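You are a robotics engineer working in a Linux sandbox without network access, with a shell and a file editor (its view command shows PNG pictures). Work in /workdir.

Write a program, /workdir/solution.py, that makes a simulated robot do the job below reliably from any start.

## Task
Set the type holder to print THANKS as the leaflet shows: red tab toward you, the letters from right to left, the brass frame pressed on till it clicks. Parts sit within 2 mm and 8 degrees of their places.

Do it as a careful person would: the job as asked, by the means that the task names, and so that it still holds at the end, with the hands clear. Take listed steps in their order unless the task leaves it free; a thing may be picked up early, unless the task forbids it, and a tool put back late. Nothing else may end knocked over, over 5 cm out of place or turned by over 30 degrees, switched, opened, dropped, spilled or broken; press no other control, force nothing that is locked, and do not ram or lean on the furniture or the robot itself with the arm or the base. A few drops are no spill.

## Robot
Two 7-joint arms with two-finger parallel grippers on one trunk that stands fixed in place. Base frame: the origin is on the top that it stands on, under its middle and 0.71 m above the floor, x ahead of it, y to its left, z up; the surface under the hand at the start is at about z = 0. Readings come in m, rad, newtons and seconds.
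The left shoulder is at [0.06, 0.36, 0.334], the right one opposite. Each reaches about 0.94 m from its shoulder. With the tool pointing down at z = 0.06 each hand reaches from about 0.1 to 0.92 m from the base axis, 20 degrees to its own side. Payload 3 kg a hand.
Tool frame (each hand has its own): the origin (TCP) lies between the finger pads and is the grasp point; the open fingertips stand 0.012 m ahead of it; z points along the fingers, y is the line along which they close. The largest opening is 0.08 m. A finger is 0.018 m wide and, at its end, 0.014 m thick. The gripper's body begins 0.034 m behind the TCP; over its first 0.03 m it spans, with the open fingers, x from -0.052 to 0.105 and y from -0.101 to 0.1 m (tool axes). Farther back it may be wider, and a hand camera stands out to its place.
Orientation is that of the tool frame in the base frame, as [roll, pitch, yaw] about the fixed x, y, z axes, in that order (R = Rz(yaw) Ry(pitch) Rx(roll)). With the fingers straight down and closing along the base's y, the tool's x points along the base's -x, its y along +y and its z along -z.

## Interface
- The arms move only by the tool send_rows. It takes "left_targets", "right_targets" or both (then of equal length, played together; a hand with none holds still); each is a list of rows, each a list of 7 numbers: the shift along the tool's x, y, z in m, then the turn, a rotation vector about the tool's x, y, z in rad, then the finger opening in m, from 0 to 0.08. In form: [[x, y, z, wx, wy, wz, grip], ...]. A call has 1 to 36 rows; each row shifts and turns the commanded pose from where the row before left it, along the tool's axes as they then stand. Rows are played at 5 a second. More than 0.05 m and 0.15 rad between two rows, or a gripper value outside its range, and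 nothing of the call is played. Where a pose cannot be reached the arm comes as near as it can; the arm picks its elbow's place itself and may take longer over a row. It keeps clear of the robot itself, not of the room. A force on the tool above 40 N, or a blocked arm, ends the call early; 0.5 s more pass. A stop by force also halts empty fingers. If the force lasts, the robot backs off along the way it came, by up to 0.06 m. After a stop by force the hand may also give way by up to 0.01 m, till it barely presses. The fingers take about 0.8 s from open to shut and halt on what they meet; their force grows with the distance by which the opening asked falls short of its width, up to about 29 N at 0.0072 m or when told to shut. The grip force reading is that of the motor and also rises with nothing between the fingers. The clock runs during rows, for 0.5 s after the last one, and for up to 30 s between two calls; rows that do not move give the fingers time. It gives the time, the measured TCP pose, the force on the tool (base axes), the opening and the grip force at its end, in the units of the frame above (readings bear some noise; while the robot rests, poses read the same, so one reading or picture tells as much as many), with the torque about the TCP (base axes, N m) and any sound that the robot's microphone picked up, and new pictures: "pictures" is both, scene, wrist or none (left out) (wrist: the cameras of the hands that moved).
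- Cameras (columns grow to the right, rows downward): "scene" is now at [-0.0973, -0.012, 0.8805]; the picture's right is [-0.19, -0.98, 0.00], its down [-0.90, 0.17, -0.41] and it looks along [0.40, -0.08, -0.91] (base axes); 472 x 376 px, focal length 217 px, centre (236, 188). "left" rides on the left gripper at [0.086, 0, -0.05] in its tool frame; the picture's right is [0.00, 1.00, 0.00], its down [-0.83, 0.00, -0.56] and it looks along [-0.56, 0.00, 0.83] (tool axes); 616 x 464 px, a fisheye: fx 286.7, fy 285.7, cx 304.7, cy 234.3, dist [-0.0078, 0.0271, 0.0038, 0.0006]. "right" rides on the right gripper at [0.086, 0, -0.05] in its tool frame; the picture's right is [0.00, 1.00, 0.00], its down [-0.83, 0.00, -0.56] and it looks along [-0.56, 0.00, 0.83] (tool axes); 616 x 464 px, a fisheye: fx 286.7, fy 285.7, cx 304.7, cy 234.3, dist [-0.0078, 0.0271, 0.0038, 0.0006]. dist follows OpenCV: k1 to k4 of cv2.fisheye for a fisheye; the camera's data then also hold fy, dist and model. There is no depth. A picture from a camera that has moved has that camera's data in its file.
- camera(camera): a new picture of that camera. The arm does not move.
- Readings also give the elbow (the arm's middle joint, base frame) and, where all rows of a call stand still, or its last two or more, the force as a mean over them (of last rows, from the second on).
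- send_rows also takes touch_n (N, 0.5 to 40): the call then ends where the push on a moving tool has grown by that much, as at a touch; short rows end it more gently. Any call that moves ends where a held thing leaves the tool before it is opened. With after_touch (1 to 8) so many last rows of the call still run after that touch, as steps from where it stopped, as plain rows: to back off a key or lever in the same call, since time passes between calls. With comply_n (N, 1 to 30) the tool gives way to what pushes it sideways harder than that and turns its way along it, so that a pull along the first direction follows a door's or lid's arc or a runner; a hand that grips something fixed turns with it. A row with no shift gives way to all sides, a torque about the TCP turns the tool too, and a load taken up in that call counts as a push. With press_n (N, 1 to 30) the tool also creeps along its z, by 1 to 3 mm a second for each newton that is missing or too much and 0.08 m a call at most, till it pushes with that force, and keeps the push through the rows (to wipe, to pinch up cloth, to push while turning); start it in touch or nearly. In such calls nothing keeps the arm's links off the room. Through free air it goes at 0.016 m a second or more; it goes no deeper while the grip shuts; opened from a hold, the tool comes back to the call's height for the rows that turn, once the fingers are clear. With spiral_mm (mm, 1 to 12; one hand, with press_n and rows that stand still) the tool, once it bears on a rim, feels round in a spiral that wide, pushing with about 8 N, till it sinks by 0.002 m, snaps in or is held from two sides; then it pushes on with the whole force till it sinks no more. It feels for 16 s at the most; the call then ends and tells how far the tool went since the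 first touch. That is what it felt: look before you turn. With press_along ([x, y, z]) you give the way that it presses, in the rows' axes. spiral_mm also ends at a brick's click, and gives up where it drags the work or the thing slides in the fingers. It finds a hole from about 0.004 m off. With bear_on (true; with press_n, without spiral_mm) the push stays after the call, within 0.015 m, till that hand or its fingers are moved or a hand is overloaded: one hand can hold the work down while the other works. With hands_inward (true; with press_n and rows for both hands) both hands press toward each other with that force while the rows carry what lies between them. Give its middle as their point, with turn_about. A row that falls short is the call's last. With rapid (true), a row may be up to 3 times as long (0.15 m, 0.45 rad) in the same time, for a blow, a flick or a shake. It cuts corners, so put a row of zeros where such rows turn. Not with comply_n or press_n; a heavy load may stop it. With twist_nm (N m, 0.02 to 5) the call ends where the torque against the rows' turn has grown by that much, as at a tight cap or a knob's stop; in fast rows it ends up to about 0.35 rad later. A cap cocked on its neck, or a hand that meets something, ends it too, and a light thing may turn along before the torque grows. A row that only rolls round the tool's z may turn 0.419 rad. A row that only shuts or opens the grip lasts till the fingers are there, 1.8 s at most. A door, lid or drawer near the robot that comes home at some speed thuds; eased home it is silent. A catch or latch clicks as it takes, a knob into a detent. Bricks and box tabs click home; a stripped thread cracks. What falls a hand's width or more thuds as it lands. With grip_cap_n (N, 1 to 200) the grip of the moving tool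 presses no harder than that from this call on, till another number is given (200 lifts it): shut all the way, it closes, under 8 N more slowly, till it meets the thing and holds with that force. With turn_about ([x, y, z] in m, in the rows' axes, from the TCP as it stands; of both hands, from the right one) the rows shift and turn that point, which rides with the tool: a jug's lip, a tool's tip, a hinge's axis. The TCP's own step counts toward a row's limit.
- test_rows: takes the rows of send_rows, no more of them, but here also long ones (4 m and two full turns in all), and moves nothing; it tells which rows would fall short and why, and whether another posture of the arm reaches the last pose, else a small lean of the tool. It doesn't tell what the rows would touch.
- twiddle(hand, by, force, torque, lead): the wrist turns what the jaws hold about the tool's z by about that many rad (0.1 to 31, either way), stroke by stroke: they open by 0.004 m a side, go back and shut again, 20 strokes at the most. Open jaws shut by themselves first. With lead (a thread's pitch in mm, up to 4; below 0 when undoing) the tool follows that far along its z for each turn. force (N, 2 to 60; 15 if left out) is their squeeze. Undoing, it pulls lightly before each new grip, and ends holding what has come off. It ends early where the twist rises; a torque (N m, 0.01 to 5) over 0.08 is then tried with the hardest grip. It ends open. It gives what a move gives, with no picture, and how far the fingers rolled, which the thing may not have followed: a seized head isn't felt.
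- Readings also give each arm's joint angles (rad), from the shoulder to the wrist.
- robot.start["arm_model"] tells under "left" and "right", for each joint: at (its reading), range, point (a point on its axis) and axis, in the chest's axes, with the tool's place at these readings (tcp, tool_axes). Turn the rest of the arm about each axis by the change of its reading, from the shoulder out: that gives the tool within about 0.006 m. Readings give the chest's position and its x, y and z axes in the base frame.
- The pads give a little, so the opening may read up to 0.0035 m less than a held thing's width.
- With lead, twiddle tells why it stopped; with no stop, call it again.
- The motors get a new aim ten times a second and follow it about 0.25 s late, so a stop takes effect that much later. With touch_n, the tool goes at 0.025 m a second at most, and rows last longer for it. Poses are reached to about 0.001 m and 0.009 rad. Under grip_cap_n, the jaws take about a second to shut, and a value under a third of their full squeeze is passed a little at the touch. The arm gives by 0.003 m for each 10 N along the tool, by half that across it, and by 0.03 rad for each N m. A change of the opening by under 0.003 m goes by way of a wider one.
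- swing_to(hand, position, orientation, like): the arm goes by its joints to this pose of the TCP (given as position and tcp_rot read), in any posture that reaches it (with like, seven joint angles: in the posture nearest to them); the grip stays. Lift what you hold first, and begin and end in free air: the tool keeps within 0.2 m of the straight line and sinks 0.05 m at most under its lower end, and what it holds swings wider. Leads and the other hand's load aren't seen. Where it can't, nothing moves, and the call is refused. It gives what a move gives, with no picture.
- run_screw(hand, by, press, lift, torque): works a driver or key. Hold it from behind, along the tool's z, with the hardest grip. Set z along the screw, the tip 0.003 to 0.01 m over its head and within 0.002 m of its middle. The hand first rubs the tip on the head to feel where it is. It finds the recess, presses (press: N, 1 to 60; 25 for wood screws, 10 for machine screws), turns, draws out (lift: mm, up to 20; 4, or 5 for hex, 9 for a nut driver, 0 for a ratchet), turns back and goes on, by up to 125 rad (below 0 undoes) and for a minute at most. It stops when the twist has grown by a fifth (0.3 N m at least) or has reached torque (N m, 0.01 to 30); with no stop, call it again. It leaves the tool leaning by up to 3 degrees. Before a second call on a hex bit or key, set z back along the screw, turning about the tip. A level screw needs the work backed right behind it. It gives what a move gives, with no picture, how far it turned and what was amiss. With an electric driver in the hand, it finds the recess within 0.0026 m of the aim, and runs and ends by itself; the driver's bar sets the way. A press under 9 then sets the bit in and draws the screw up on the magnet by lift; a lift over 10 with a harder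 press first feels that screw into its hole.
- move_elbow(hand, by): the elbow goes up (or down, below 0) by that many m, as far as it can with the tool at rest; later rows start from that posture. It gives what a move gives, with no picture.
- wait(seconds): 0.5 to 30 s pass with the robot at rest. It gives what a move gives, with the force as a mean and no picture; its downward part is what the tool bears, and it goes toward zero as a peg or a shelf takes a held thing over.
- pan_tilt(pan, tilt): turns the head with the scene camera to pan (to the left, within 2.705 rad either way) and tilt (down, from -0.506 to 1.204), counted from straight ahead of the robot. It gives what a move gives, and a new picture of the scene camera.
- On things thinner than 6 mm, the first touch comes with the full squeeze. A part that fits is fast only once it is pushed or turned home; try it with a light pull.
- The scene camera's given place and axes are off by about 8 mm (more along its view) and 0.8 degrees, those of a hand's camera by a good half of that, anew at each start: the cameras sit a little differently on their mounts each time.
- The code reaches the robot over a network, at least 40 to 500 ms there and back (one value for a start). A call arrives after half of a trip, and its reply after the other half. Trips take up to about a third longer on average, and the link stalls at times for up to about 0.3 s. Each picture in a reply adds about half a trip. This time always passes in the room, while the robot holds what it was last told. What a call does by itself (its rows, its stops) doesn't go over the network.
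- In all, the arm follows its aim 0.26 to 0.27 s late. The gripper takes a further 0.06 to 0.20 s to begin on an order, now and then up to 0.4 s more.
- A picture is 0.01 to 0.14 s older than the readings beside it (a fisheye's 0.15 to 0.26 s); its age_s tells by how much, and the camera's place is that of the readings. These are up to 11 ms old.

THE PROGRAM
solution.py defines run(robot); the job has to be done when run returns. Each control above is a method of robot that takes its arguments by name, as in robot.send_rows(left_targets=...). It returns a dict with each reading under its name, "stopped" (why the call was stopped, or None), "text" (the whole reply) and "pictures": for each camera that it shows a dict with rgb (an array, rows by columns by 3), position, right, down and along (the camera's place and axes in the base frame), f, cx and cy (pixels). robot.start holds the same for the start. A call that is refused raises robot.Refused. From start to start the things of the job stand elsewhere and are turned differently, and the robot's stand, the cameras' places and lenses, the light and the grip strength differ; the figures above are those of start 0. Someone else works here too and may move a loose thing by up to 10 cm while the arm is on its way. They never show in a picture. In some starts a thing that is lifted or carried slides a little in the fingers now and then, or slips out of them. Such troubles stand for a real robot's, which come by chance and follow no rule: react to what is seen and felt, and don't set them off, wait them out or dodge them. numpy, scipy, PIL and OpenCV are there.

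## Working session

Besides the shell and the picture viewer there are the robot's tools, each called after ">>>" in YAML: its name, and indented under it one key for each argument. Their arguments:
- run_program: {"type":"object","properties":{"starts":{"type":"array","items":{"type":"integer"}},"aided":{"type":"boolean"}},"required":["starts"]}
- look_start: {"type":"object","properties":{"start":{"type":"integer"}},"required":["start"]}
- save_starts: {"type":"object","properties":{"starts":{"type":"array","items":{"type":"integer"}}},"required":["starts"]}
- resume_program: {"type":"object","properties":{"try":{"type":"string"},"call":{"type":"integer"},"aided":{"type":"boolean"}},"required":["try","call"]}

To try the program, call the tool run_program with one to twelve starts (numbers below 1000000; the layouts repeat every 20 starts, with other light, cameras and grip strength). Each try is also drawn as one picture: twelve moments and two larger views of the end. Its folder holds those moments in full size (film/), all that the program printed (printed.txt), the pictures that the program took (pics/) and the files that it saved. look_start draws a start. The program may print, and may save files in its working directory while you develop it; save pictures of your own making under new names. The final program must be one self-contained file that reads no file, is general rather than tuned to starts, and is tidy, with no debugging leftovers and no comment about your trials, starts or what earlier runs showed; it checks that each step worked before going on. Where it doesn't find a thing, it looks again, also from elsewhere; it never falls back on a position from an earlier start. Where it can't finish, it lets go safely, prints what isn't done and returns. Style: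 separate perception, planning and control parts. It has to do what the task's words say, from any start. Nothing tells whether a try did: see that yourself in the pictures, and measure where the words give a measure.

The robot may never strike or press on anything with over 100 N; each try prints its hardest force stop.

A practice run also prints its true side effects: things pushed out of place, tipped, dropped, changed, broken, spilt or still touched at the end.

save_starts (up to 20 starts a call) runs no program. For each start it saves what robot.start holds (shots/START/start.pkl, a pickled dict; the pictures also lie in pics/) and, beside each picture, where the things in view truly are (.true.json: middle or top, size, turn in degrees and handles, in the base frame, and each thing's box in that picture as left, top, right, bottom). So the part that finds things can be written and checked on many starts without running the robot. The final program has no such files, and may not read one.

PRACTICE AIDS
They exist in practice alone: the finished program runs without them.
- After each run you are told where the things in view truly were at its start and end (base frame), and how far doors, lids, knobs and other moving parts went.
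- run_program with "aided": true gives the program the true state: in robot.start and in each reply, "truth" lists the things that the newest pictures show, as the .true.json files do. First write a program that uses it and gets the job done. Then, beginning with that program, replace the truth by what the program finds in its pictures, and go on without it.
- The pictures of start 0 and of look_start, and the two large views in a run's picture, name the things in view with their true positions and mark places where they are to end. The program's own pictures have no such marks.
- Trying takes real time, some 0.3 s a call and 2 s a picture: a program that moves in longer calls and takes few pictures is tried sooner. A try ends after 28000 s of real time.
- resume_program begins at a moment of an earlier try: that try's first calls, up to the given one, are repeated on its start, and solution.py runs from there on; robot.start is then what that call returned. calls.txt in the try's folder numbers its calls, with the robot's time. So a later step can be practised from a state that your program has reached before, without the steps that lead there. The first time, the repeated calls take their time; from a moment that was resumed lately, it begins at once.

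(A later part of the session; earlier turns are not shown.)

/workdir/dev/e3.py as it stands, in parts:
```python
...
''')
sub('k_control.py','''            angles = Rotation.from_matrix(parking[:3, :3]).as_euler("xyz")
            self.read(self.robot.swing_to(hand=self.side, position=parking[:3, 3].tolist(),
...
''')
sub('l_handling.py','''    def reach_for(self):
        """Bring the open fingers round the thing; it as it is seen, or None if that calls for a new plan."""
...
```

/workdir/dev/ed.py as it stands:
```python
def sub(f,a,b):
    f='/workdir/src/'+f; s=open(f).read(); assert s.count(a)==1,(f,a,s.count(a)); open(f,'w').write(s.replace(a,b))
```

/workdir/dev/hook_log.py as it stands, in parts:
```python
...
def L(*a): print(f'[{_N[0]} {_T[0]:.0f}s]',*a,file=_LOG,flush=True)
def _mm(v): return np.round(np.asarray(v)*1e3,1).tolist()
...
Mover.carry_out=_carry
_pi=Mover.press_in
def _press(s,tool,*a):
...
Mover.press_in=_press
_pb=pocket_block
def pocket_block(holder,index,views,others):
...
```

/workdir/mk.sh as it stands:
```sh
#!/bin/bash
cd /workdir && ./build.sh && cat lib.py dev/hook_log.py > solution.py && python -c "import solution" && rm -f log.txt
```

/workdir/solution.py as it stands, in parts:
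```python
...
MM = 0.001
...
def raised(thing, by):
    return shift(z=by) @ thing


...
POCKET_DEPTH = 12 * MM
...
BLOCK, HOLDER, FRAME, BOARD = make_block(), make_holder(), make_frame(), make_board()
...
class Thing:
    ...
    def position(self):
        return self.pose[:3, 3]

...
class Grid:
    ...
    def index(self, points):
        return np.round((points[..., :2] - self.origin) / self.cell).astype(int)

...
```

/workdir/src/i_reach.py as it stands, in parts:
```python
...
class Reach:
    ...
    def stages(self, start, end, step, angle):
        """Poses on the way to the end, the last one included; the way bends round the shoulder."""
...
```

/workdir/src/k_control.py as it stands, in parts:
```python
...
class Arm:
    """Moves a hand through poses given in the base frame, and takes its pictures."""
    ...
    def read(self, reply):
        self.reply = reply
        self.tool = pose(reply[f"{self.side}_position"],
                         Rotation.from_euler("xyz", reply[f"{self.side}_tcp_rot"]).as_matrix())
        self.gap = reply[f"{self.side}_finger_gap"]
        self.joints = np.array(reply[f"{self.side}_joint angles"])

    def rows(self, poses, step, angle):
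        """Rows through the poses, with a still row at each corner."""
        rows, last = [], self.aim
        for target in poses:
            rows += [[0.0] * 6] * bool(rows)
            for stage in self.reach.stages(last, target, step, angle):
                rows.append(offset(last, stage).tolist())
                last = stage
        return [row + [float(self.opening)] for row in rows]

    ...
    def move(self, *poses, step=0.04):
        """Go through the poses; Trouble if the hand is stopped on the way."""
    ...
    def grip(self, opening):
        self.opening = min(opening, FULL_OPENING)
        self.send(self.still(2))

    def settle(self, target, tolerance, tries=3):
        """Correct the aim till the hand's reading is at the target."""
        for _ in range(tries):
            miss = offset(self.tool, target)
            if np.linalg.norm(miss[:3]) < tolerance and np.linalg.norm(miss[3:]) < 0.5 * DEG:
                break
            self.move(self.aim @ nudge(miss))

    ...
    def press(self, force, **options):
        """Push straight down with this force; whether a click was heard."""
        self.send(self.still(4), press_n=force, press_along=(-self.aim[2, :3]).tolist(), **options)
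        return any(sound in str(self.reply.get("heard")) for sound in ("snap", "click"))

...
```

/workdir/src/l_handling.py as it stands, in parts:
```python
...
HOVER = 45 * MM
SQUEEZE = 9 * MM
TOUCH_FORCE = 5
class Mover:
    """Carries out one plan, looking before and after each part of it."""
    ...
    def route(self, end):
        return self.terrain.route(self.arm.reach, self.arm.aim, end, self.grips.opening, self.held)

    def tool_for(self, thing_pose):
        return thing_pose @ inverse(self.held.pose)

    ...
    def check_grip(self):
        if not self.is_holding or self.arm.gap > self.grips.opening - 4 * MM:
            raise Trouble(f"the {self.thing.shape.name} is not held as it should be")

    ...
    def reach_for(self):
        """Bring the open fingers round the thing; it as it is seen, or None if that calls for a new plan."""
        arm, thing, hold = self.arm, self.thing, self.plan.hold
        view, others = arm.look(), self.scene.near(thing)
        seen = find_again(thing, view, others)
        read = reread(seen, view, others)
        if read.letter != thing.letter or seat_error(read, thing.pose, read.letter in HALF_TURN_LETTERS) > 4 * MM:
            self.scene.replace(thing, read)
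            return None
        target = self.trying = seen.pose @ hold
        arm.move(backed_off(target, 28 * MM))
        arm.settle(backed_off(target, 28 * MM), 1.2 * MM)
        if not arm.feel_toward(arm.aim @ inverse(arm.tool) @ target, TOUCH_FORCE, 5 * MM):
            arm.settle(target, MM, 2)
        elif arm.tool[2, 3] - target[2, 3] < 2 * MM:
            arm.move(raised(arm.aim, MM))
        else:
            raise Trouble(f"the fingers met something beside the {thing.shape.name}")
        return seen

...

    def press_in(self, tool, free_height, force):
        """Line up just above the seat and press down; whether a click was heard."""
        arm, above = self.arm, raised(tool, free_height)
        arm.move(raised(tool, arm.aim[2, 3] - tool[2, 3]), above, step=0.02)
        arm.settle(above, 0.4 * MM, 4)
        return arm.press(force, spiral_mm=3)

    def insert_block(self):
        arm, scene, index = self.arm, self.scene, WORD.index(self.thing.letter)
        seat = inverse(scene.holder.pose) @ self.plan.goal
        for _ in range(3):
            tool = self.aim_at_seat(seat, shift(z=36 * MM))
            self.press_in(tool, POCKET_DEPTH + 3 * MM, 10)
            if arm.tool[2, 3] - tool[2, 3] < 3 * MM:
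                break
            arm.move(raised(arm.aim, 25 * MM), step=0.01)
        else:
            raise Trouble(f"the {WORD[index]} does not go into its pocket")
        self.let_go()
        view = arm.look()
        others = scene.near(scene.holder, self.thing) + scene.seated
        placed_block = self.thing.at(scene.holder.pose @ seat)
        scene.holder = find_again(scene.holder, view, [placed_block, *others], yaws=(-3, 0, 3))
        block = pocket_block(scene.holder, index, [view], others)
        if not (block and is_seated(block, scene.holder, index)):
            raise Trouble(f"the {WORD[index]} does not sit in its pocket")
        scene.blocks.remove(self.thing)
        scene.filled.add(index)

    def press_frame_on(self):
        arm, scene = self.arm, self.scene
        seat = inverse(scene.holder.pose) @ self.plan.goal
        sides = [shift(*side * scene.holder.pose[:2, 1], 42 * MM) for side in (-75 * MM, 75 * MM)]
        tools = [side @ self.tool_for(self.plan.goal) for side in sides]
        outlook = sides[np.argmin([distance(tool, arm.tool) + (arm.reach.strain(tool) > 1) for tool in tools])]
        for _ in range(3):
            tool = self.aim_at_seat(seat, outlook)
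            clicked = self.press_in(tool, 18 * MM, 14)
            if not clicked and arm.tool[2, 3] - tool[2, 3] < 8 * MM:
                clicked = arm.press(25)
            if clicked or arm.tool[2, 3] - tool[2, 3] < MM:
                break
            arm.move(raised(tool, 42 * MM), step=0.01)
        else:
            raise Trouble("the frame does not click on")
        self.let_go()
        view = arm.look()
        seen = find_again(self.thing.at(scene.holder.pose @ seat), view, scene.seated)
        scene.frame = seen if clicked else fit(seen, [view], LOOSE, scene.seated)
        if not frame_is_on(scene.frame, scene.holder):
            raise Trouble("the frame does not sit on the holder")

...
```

```bash
cd /workdir; cat src/h_scene.py src/hh_tracking.py src/g_blocks.py
```

```text
# =============================================================================
# Perception: the whole scene
# =============================================================================
LEAFLET_WIDTH, LEAFLET_HEIGHT, LEAFLET_MARGIN = 0.445, 0.28, 0.013
LEAST_CLUTTER = 10 * MM
LEAST_LARGE_SCORE = 0.38


class Trouble(Exception):
    """A step did not go as planned; the scene has to be looked at afresh."""


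@dataclass
class Scene:
    """What stands where. A thing that a hand holds is listed where it was taken from."""

    grid: Grid
    clutter: np.ndarray
    board: Thing
    holder: Thing
    frame: Thing
    blocks: list = field(default_factory=list)
    filled: set = field(default_factory=set)

    @property
    def seated(self):
        return [Thing(BLOCK, self.holder.pose @ pocket(index), WORD[index]) for index in self.filled]

    def missing_letters(self):
        return [letter for index, letter in enumerate(WORD) if index not in self.filled]

    def word_blocks(self):
        """The loose blocks that are needed or, being unread, may be."""
        missing = self.missing_letters()
        return [block for block in self.blocks if missing and block.letter in (None, *missing)]

    def things(self, *without):
        loose = [thing for thing in (self.board, self.holder, self.frame, *self.blocks) if thing not in without]
        return loose + (self.seated if self.holder in loose else [])

    def near(self, thing, *without):
        """The other things that may hide a part of it."""
        return [other for other in self.things(thing, self.board, *without)
                if other.gap_to(thing.position[None])[0] < 0.12]

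    def replace(self, old, new):
        self.blocks = [new if block is old else block for block in self.blocks]
        self.holder, self.frame = (new if thing is old else thing for thing in (self.holder, self.frame))


def seat_error(thing, seat, half_turn):
    """The largest distance of a corner from where it is when the thing is seated."""
    turns = (0, np.pi) if half_turn else (0,)
    here = transform(thing.pose, thing.shape.corners)
    return min(np.linalg.norm(transform(seat @ turn(z=angle), thing.shape.corners) - here, axis=1).max()
               for angle in turns)


def is_seated(block, holder, index):
    return (block.letter == WORD[index] and
            seat_error(block, holder.pose @ pocket(index), block.letter in HALF_TURN_LETTERS) < 3.5 * MM)


def frame_is_on(frame, holder):
    seat = holder.pose @ FRAME_SEAT
    heights = transform(inverse(seat) @ frame.pose, FRAME.corners)[:, 2] - FRAME.corners[:, 2]
    return seat_error(frame, seat, True) < 5 * MM and heights.max() < 2 * MM


def levelled(thing):
    """The thing without a tilt that is only noise."""
    if tilt_of(thing.pose) > 2 * DEG:
        return thing
    return thing.at(pose(thing.position) @ turn(z=yaw_of(thing.pose)))


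def stood_level(block, views, others):
    """A block that is seen nearly upright, set level on the table or the board if that fits."""
    floor = BOARD_HEIGHT * (block.position[2] > POCKET_DEPTH + BOARD_HEIGHT / 2)
    level = block.at(pose([*block.position[:2], floor + POCKET_DEPTH]) @ turn(z=yaw_of(block.pose)))
    if tilt_of(block.pose) > 10 * DEG or distance(level.pose, block.pose) > 3 * MM:
        return block
    views = nearest_views(block.position, views, 6)
    level = fit(level, views, RESTING, others, (3, 2, 2))
    return level if agreement(level, views, others) > 0.8 * agreement(block, views, others) else block


def leaflet_heights(points, grid, board):
    """The heights of the leaning leaflet, from the plane that most high points lie on."""
    heights = np.zeros(grid.shape, np.float32)
    points = points[(points[:, 2] > 20 * MM) & (board.gap_to(points * (1, 1, 0)) > 30 * MM)]
    best = np.zeros(0, bool)
    for picks in np.random.default_rng(0).integers(len(points) or 1, size=(300 * (len(points) > 0), 3)):
        normal = unit(np.cross(*(points[picks[1:]] - points[picks[0]])))
        if 0.1 < abs(normal[2]) < 0.8:
            best = max(best, np.abs((points - points[picks[0]]) @ normal) < 2.5 * MM, key=np.sum)
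    if best.sum() < 600:
        return heights
    middle = points[best].mean(0)
    normal = np.linalg.svd(points[best] - middle, full_matrices=False)[2][2]
    along = unit(np.cross(normal, UP))
    along *= np.sign((middle - board.position) @ along)
    printed = points[best & (points[:, 2] > min(45 * MM, middle[2]))]
    near_end = np.percentile((printed - middle) @ along, 0.7) - LEAFLET_MARGIN
    cells = grid.cells() - middle
    beside = (cells @ along > near_end) & (cells @ along < near_end + LEAFLET_WIDTH)
    return np.clip(5 * MM - cells @ normal / normal[2], 0, LEAFLET_HEIGHT).astype(np.float32) * beside


def unexplained(points, things):
    """Whether each point lies apart from all of the things."""
    apart = np.ones(len(points), bool)
    for thing in things:
        apart &= thing.gap_to(points) > 4.5 * MM
    return apart


def clutter_heights(points, grid):
    """A height map from stray edge points; what stands high is taken to widen downward."""
    company = cKDTree(points).query_ball_point(points, 5 * MM, return_length=True)
    points = points[company >= np.where(points[:, 2] > 20 * MM, 22, 8)]
    heights = grid.highest(np.c_[points[:, :2], np.maximum(points[:, 2] + MM, LEAST_CLUTTER)])
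    cone = np.where(heights > 40 * MM, heights, 0)
    for _ in range(int(0.05 / grid.cell)):
        cone = np.maximum(cone, grid.grown(cone, grid.cell) - 2.2 * grid.cell)
    return np.maximum(heights, cone)


def is_over_a_pocket(block, holder):
    misses = [offset(holder.pose @ pocket(index), block.pose)[:2] for index in range(len(WORD))]
    return tilt_of(block.pose) < 20 * DEG and np.linalg.norm(misses, axis=1).min() < 6 * MM


def is_plausible(block, others):
    """It neither floats nor sinks into something else."""
    skin = block.skin
    solid = [other for other in others if not (other.shape is HOLDER and is_over_a_pocket(block, other))]
    sunk = any(np.mean(other.gap_to(skin) == 0) > 0.25 for other in solid)
    borne = block.bottom < 15 * MM or any(other.gap_to(skin).min() < 3 * MM for other in others)
    return borne and not sunk and block.bottom > -4 * MM


def pocket_block(holder, index, views, others):
    """The block that stands in a pocket, if one does."""
    guess = Thing(BLOCK, holder.pose @ pocket(index))
    views = nearest_views(transform(guess.pose, LETTER_LEVEL * UP), views, 4)
    readings = [read_letter(guess.at(guess.pose @ shift(x * MM, y * MM)), views, others)
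                for x, y in itertools.product((0, -1.2, 1.2), repeat=2)]
    block, _ = max(readings, key=lambda reading: reading[1] or 0)
    if block.letter is None:
        return None
    return fit(block, views, spread(2, 3, 3, 3), others, (3, 2, 2))


def find_stamp(views, grid, leaflet, brassy_points, before):
    """The holder and the frame; the pictures of them on the leaflet do not count."""
    coarse = Grid(grid.cells().mean((0, 1)), np.array(grid.shape) * grid.cell / 2, 3 * MM)

    def guesses(shape):
        return [guess for guess in colour_guesses(shape, views, coarse, 6) if not grid.read(leaflet, guess[:3, 3])][:2]

    score, frame = find_large(FRAME, guesses(FRAME), views)
    if score < 0.7:
        leaning = find_large(FRAME, leaning_guesses(brassy_points, views), views)
        score, frame = max((score, frame), leaning, key=lambda pair: pair[0])
    if score < LEAST_LARGE_SCORE:
        raise Trouble("the frame is not to be seen")
    last_seen, letters = ([before.holder.pose], before.seated) if before else ([], [])
    score, holder = find_large(HOLDER, guesses(HOLDER) + last_seen, views, [frame, *letters])
    if score < LEAST_LARGE_SCORE:
        raise Trouble("the holder is not to be seen")
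    return levelled(holder), frame


def filled_pockets(scene, views, before):
    """The pockets that hold their letters; one that the frame covers is taken to be as before."""
    filled, covered = set(), frame_leans_on_holder(scene)
    for index in range(len(WORD)):
        block = pocket_block(scene.holder, index, views, scene.things(scene.board))
        if block and is_seated(block, scene.holder, index) or covered and before and index in before.filled:
            filled.add(index)
    return filled


def frame_leans_on_holder(scene):
    high_points = scene.frame.skin[scene.frame.skin[:, 2] > scene.holder.position[2]]
    return len(high_points) > 0 and scene.holder.gap_to(high_points).min() < 18 * MM


def add_blocks(scene, seeds, views):
    """List the blocks that are found at the seeds; the doubtful ones too while letters are lacking."""
    def add(block):
        if is_plausible(block, scene.things()):
            scene.blocks.append(stood_level(block, views, scene.things(scene.board)))

    doubtful = []
    for seed in seeds[scene.board.gap_to(seeds) < 0.22]:
        if all(block.gap_to(seed[None])[0] > 6 * MM for block in scene.blocks):
            score, block = find_block(seed, views, scene.things(scene.board))
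            if score > 0.42:
                add(block)
            elif score > 0.28:
                doubtful.append((score, block))
    for _, block in sorted(doubtful, key=lambda pair: -pair[0]):
        if len(scene.word_blocks()) < len(scene.missing_letters()):
            add(block)


def read_scene(views, grid, board, before=None):
    """Everything on the table, from views all over it."""
    points, cues = edge_points(views, grid, np.r_[-6:54:2, 54:130:3] * MM)
    leaflet = leaflet_heights(points, grid, board)
    stray = grid.read(grid.grown(leaflet, 6 * MM), points) == 0
    holder, frame = find_stamp(views, grid, leaflet, points[stray & (cues[:, BRASS] > 0.3)], before)
    scene = Scene(grid, None, board, holder, frame)
    scene.filled = filled_pockets(scene, views, before)

    stray &= unexplained(points, scene.things())
    taken = np.maximum(leaflet, grid.highest(np.vstack([thing.skin for thing in scene.things()])))
    add_blocks(scene, block_seeds(points[stray], cues[stray], views, grid, taken)[:16], views)
    # The like edges of neighbouring pockets match each other and show as points in the air.
    over_holder = holder.gap_to(points * (1, 1, 0) + holder.position[2] * UP) < MM
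    points = points[stray & ~over_holder & unexplained(points, scene.blocks) & (points[:, 2] > -3 * MM)]
    scene.clutter = np.maximum(leaflet, clutter_heights(points, grid))
    return scene


# =============================================================================
# Perception: following a known thing in a single close view
# =============================================================================
NEARLY_RESTING = spread(4, 0.25, 2, 6)
LEAST_SCORE = {BLOCK: 0.35, HOLDER: 0.55, FRAME: 0.45}


def score_of(thing, view, others):
    return (block_score if thing.shape is BLOCK else agreement)(thing, [view], others)


def find_again(thing, view, others, span=5 * MM, yaws=(0,)):
    """The thing as the view shows it near where it should be; Trouble if it is not there."""
    prior = RESTING if tilt_of(thing.pose) < DEG else NEARLY_RESTING
    guesses = [thing, snap(thing, [view], span, yaws)]
    found = [fit(guess, [view], prior, others, (5, 4, 3, 2, 2)) for guess in guesses]
    scores = [score_of(each, view, others) for each in found]
    if max(scores) < LEAST_SCORE[thing.shape]:
        raise Trouble(f"the {thing.shape.name} is not where it was")
    return found[int(scores[1] > scores[0] + 0.05)]


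def reread(thing, view, others):
    """A block with its letter as a close view shows it, if that leaves no doubt."""
    if thing.shape is not BLOCK:
        return thing
    block, sureness = read_letter(thing, [view], others)
    return block if block.letter and (sureness or 0) > 0.86 else thing


def find_held(held, view):
    """How a thing lies between the fingers, in the tool's frame; it may have slid down or turned."""
    level_axes = turn(z=yaw_of(view.tool @ FINGERS_DOWN))[:3, :3]
    play = np.r_[np.array([0.5, 0.4, 2.5]) * MM, np.array([0.3, 5, 0.3]) * DEG]
    prior = block_diag(level_axes.T, level_axes.T) / play[:, None]
    found = []
    for drop, angle in itertools.product((0, 3, 6), (0, -8, 8)):
        guess = held.at(raised(view.tool @ turn(y=angle * DEG) @ held.pose, -drop * MM))
        guess = fit(guess, [view], prior, reaches=(6, 4, 3, 2))
        found.append((agreement(guess, [view]) - 0.004 * drop - 0.002 * abs(angle), guess))
    score, best = max(found, key=lambda pair: pair[0])
    if score < 0.3:
        raise Trouble(f"the {held.shape.name} is not seen between the fingers")
    return best.at(inverse(view.tool) @ best.pose)


# =============================================================================
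# Perception: letter blocks
# =============================================================================
def turns_of(tilts, ways, yaw_step, yaw_range=360):
    """Turns of a block: tipped by each tilt about each level way of its own, then yawed."""
    return [turn(z=yaw * DEG) @ turn(*(tilt * DEG * np.array([np.cos(way * DEG), np.sin(way * DEG)])))
            for tilt in tilts for way in ways for yaw in range(0, yaw_range, yaw_step)]


UPRIGHT_TURNS = turns_of([0], [0], 10, 180)
RESTING_TURNS = (UPRIGHT_TURNS + turns_of([90], [90], 10) + turns_of([103], [0], 10)
                 + turns_of([180], [0], 10, 180) + turns_of([30], [0, 45, 90, 135], 20))
OTHER_TURNS = turns_of([45, 65, 90, 120, 150], [0, 45, 90, 135], 20)
SMALL_TURNS = [turn(*(np.array(angles) * DEG)) for angles in itertools.product((-9, 0, 9), repeat=3)]
FACE = Grid((0, 0), 9 * MM, 0.75 * MM).cells(LETTER_LEVEL)
FACE_PRINTS = {(letter, quarter): np.rot90(ramp(gap_to_strokes(letter, FACE), 1.2 * MM, -0.6 * MM), quarter)
               for letter in STROKES for quarter in range(4)}


def read_letter(block, views, others=()):
    """The block with its letter, turned to suit it, and how sure that is (None if unseen)."""
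    points = transform(block.pose, FACE)
    total = weights = 0
    for view in views:
        eye = transform(inverse(block.pose), view.eye) - LETTER_LEVEL * UP
        if unit(eye)[2] > 0.4:
            seen = view.sees(points.reshape(-1, 3), others).reshape(FACE.shape[:2])
            weight = seen * (unit(eye)[2] ** 3 / (eye @ eye))
            total = total + weight * sample(view.cues[..., RED].copy(), view.project(points))
            weights = weights + weight
    if np.mean(weights > 0) < 0.8:
        return block, None
    red = (total / (weights + 1e-9))[weights > 0]
    scores = {key: unit(red - red.mean()) @ unit(face[weights > 0] - face[weights > 0].mean())
              for key, face in FACE_PRINTS.items()}
    letter, quarter = max(scores, key=scores.get)
    score = scores[letter, quarter] * ramp(red.std(), 0.05, 0.15)
    # The face of a lying block is often partly covered, which makes one letter look like another.
    if score < (0.65 if tilt_of(block.pose) < 55 * DEG else 0.86):
        return Thing(BLOCK, block.pose), score
    return Thing(BLOCK, block.pose @ turn(z=quarter * np.pi / 2), letter), score


def block_score(block, views, others=()):
    """How well edges and colours of the pictures bear the block out, up to 1."""
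    points = transform(block.pose, WOOD_SPOTS)
    cues = np.vstack([sample(view.cues, view.project(points[view.sees(points, [block, *others])]))
                      for view in views])
    wooden = np.minimum(cues[:, WOOD] + cues[:, BRASS], 1).mean() if len(cues) else 1
    return agreement(block, views, others) * ramp(wooden, 0.3, 0.9)


def refine_block(block, views, others=(), prior=LOOSE):
    """(score, block) with the edges fitted and the letter read where it shows."""
    block = fit(block, views, prior, others, (3, 2, 2))
    block, sureness = read_letter(block, views, others)
    block = fit(block, views, prior, others, (3, 2, 2))
    block, sureness = read_letter(block, views, others)
    factor = 0.9 if sureness is None else 0.6 + 0.4 * ramp(sureness, 0.3, 0.85)
    return block_score(block, views, others) * factor, block


def nearest_views(point, views, count):
    around = point + corners(box(24, 24, 20))
    usable = [view for view in views if view.sees(around).mean() > 0.8]
    return sorted(usable, key=lambda view: np.linalg.norm(view.eye - point))[:count]


def find_block(near, views, others=(), span=12 * MM):
    """(score, block) for the block that best explains the pictures near a point."""
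    views = nearest_views(near, views, 6)
    best = (0, None)
    if len(views) < 2:
        return best
    lifts = np.arange(-12, 12.1, 2.5) * MM
    for turns, count, enough in ((UPRIGHT_TURNS, 1, 0.6), (RESTING_TURNS, 5, 0.6), (OTHER_TURNS, 4, 0)):
        tried = []
        for _, guess in sweep(BLOCK, turns, near, views, span, lifts):
            if len(tried) < count and all(turn_between(guess, other) > 25 * DEG for other in tried):
                tried.append(guess)
        for guess in tried:
            closer = [small @ guess.pose for small in SMALL_TURNS]
            guess = sweep(BLOCK, closer, guess.position, views, 3 * MM, lifts[3:-3])[0][1]
            best = max(best, refine_block(guess, views, others), key=lambda pair: pair[0])
        if best[0] > enough and (turns is not UPRIGHT_TURNS or best[1].letter):
            break
    return best


def turn_between(first, second):
    """The angle between two things that look the same after a half turn."""
    return min(np.linalg.norm(offset(first.pose, second.pose @ turn(z=half))[3:]) for half in (0, np.pi))


def block_seeds(points, cues, views, grid, taken):
    """Places that may hold a block, likeliest first: raised warm edges, or wood off the board.

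    taken holds the heights of what is known already.
    """
    warm = (cues[:, RED] + cues[:, WOOD] > 0.35) & (points[:, 2] > 15 * MM) & (points[:, 2] < 70 * MM)
    top = grid.highest(points[warm])
    wood = (mean_cues(views, grid, 12 * MM)[..., WOOD] > 0.7) & (grid.grown(taken, 4 * MM) == 0)
    raised, heights, wood = (cv2.GaussianBlur(layer.astype(np.float32), (0, 0), 7 * MM / grid.cell)
                             for layer in (top > 0, top, wood))
    strength = raised + 0.5 * wood
    peaks = (strength == ndimage.maximum_filter(strength, int(16 * MM / grid.cell))) & (strength > 0.06)
    level = np.where(raised > 0.03, heights / (raised + 1e-9) - 10 * MM, 0)
    order = sorted(map(tuple, np.argwhere(peaks)), key=lambda peak: -strength[peak])
    return np.reshape([grid.place(peak, max(level[peak], 13 * MM)) for peak in order], (-1, 3))
```

```bash
cd /workdir/dev; python - <<'E'
from ed import sub
sub('l_handling.py','''    def press_in(self, tool, free_height, force):
        """Line up just above the seat and press down; whether a click was heard."""
        arm, above = self.arm, raised(tool, free_height)
        arm.move(raised(tool, arm.aim[2, 3] - tool[2, 3]), above, step=0.02)
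        arm.settle(above, 0.4 * MM, 4)
        return arm.press(force, spiral_mm=3)
''','''    def line_up(self, tool, height):
        """Go across till over the pose, then down to this height above it."""
        arm, above = self.arm, raised(tool, height)
        arm.move(raised(tool, arm.aim[2, 3] - tool[2, 3]), above, step=0.02)
        arm.settle(above, 0.4 * MM, 4)
''')
sub('l_handling.py','''            self.press_in(tool, POCKET_DEPTH + 3 * MM, 10)
            if arm.tool[2, 3] - tool[2, 3] < 3 * MM:
                break
''','''            self.line_up(tool, POCKET_DEPTH + 3 * MM)
            arm.press(TOUCH_FORCE)
            if arm.height_over(tool) > 2 * MM:
                arm.press(10, spiral_mm=3)
            if arm.height_over(tool) < 3 * MM:
                break
''')
sub('l_handling.py','''            clicked = self.press_in(tool, 18 * MM, 14)
            if not clicked and arm.tool[2, 3] - tool[2, 3] < 8 * MM:
                clicked = arm.press(25)
            if clicked or arm.tool[2, 3] - tool[2, 3] < MM:
''','''            self.line_up(tool, 18 * MM)
            clicked = arm.press(14, spiral_mm=3)
            if not clicked and arm.height_over(tool) < 8 * MM:
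                clicked = arm.press(25)
            if clicked or arm.height_over(tool) < MM:
''')
sub('l_handling.py','elif arm.tool[2, 3] - target[2, 3] < 2 * MM:','elif arm.height_over(target) < 2 * MM:')
sub('k_control.py','''    def rows(self, poses, step, angle):''','''    def height_over(self, target):
        return self.tool[2, 3] - target[2, 3]

    def rows(self, poses, step, angle):''')
s=open('hook_log.py').read()
a=s.index('_pi=Mover.press_in'); b=s.index('_pb=pocket_block')
s=s[:a]+'''_lu=Mover.line_up
def _line(s,tool,*a):
    s.arm._seat=tool; _lu(s,tool,*a)
Mover.line_up=_line
_pr=Arm.press
def _press(s,f,**k):
    r=_pr(s,f,**k); L('  pressed',f,k,_mm(s.tool[:3,3]-s._seat[:3,3]),r); return r
Arm.press=_press
'''+s[b:]
open('hook_log.py','w').write(s)
open('hook_stress.py','w').write('''

# ---- practice only: let held blocks fall on the way, to test the recovery ----
_RNG=[None]; _LEFT=[STRESS]
def _maybe_drop(s):
    if _RNG[0] is None: _RNG[0]=np.random.default_rng(int(abs(s.scene.board.position[0])*1e7)%100000)
    rng=_RNG[0]
    if s.thing.shape is BLOCK and _LEFT[0] and rng.random()<0.45:
        _LEFT[0]-=1; arm=s.arm
        end=raised(s.tool_for(s.plan.goal),HOVER); r=s.route(end)
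        way=[]; last=arm.aim
        for p in r: way+=list(arm.reach.stages(last,p,0.02,0.13)); last=p
        k=int(rng.integers(0,len(way)))
        arm.move(*[p for p in r[:1] if len(r)==3],way[k]) if k else None
        L('DROPPED',s.thing.letter,'at',_mm(arm.tool[:3,3]))
        arm.grip(s.grips.width+0.008); arm.move(raised(arm.aim,0.03)); arm.grip(s.grips.width-SQUEEZE); s.check_grip()
_pu=Mover.pick_up
def _pick(s,seen):
    _pu(s,seen); _maybe_drop(s)
Mover.pick_up=_pick
''')
E
cd /workdir; cat > mkstress.sh <<'E'
#!/bin/bash
cd /workdir && ./mk.sh && (echo; echo "STRESS=$1"; cat dev/hook_stress.py) >> solution.py && python -c "import solution" && rm -f log.txt
E
chmod +x mkstress.sh; ./mkstress.sh 3; cat src/i_reach.py
```

```text
# =============================================================================
# Planning: where an arm can go
# =============================================================================
class Reach:
    """A rough model of an arm's reach, for ranking poses and for turning the right way round."""

    WRIST_BACK, WRIST_ASIDE = 0.207, 0.088

    def __init__(self, start, side):
        chest = pose(start["chest position"], np.transpose(start["chest axes"]))
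        shoulders = {name: transform(chest, start["arm_model"][name]["point"][1]) for name in ("left", "right")}
        self.shoulder = shoulders.pop(side)
        self.other_shoulder, = shoulders.values()
        self.outward = 1 if side == "left" else -1
        self.refused = []

    def bearing(self, tool):
        way = tool[..., :3, 3] - self.shoulder
        return np.arctan2(way[..., 1], way[..., 0])

    def easy_yaw(self, tool):
        """The hand's yaw at this place with the last joint in the middle of its range."""
        return self.bearing(tool) - self.outward * 45 * DEG

    def yaw(self, tool):
        easy = self.easy_yaw(tool)
        return easy + wrap(yaw_of(tool @ FINGERS_DOWN) - easy)

    def straight_posture(self, tool):
        """Rough joint angles for a high pose, with the elbow over the line from shoulder to hand."""
        first, last = -self.outward * (self.bearing(tool) - np.array([0, self.yaw(tool)]))
        return np.r_[first, np.array([-20, 0, 120, 0, 80]) * DEG, last]

    def strain(self, tool):
        """0 for an easy pose, 1 at the end of the arm's reach."""
        along = tool[..., :3, 2]
        back = tool[..., :3, 3] - self.WRIST_BACK * along
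        inward = (self.shoulder - back) * (1, 1, 0)
        aside = unit(inward - along * (inward * along).sum(-1, keepdims=True))
        span = np.linalg.norm(back + self.WRIST_ASIDE * aside - self.shoulder, axis=-1)
        twist = np.abs(self.yaw(tool) - self.easy_yaw(tool)) / DEG
        apart = np.linalg.norm((back - self.other_shoulder)[..., :2], axis=-1)
        return np.max([0 * span, (0.3 - span) / 0.08, (span - 0.62) / 0.08, (twist - 105) / 35,
                       (0.32 - apart) / 0.13, (0.2 - back[..., 0]) / 0.15], 0)

    def cost(self, tool):
        """A cost for the strain; infinite near the poses that the arm is known not to reach."""
        strain = self.strain(tool)
        for refused in self.refused:
            strain = np.where((np.abs(tool - refused) < (0.2, 0.2, 0.2, 0.025)).all((-1, -2)), np.inf, strain)
        return np.where(strain < 1.15, 1.5 * strain ** 2, np.inf)

    def stages(self, start, end, step, angle):
        """Poses on the way to the end, the last one included; the way bends round the shoulder."""
        ways = np.array([start[:3, 3], end[:3, 3]]) - self.shoulder
        radii, bearings = np.hypot(*ways.T[:2]), np.arctan2(ways[:, 1], ways[:, 0])
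        length = np.linalg.norm([np.ptp(radii), np.ptp(bearings) * radii.max(), np.ptp(ways[:, 2])])
        yaws = np.array([self.yaw(start), self.yaw(end)])
        tilts = np.array([offset(turn(z=yaw), tool @ FINGERS_DOWN)[3:] for yaw, tool in zip(yaws, (start, end))])
        turning = np.hypot(yaws[1] - yaws[0], np.linalg.norm(tilts[1] - tilts[0]))
        count = int(np.ceil(max(length / step, turning / angle, 1)))
        shares = [np.array([1 - share, share]) for share in np.arange(1, count + 1) / count]
        places = [pose(self.shoulder) @ turn(z=share @ bearings) @ shift(share @ radii, 0, share @ ways[:, 2])
                  for share in shares]
        return [pose(place[:3, 3]) @ turn(z=share @ yaws) @ turn(*share @ tilts) @ FINGERS_DOWN
                for place, share in zip(places, shares)]

    def parking(self):
        return tool_pose((self.shoulder[0] + 0.28, self.shoulder[1] + self.outward * 0.24, 0.42))


def camera_at(lens_mount, eye, yaw, pitch):
    """The tool pose that puts the camera at the eye."""
    tool = tool_pose((0, 0, 0), yaw, pitch)
    return placed(tool, eye - transform(tool, lens_mount[:3, 3]))


def aimed_at(lens_mount, target, yaw, pitch, away):
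    """The tool pose from which the camera looks straight at the target."""
    along = (tool_pose((0, 0, 0), yaw, pitch) @ lens_mount)[:3, 2]
    return camera_at(lens_mount, target - away * along, yaw, pitch)
```

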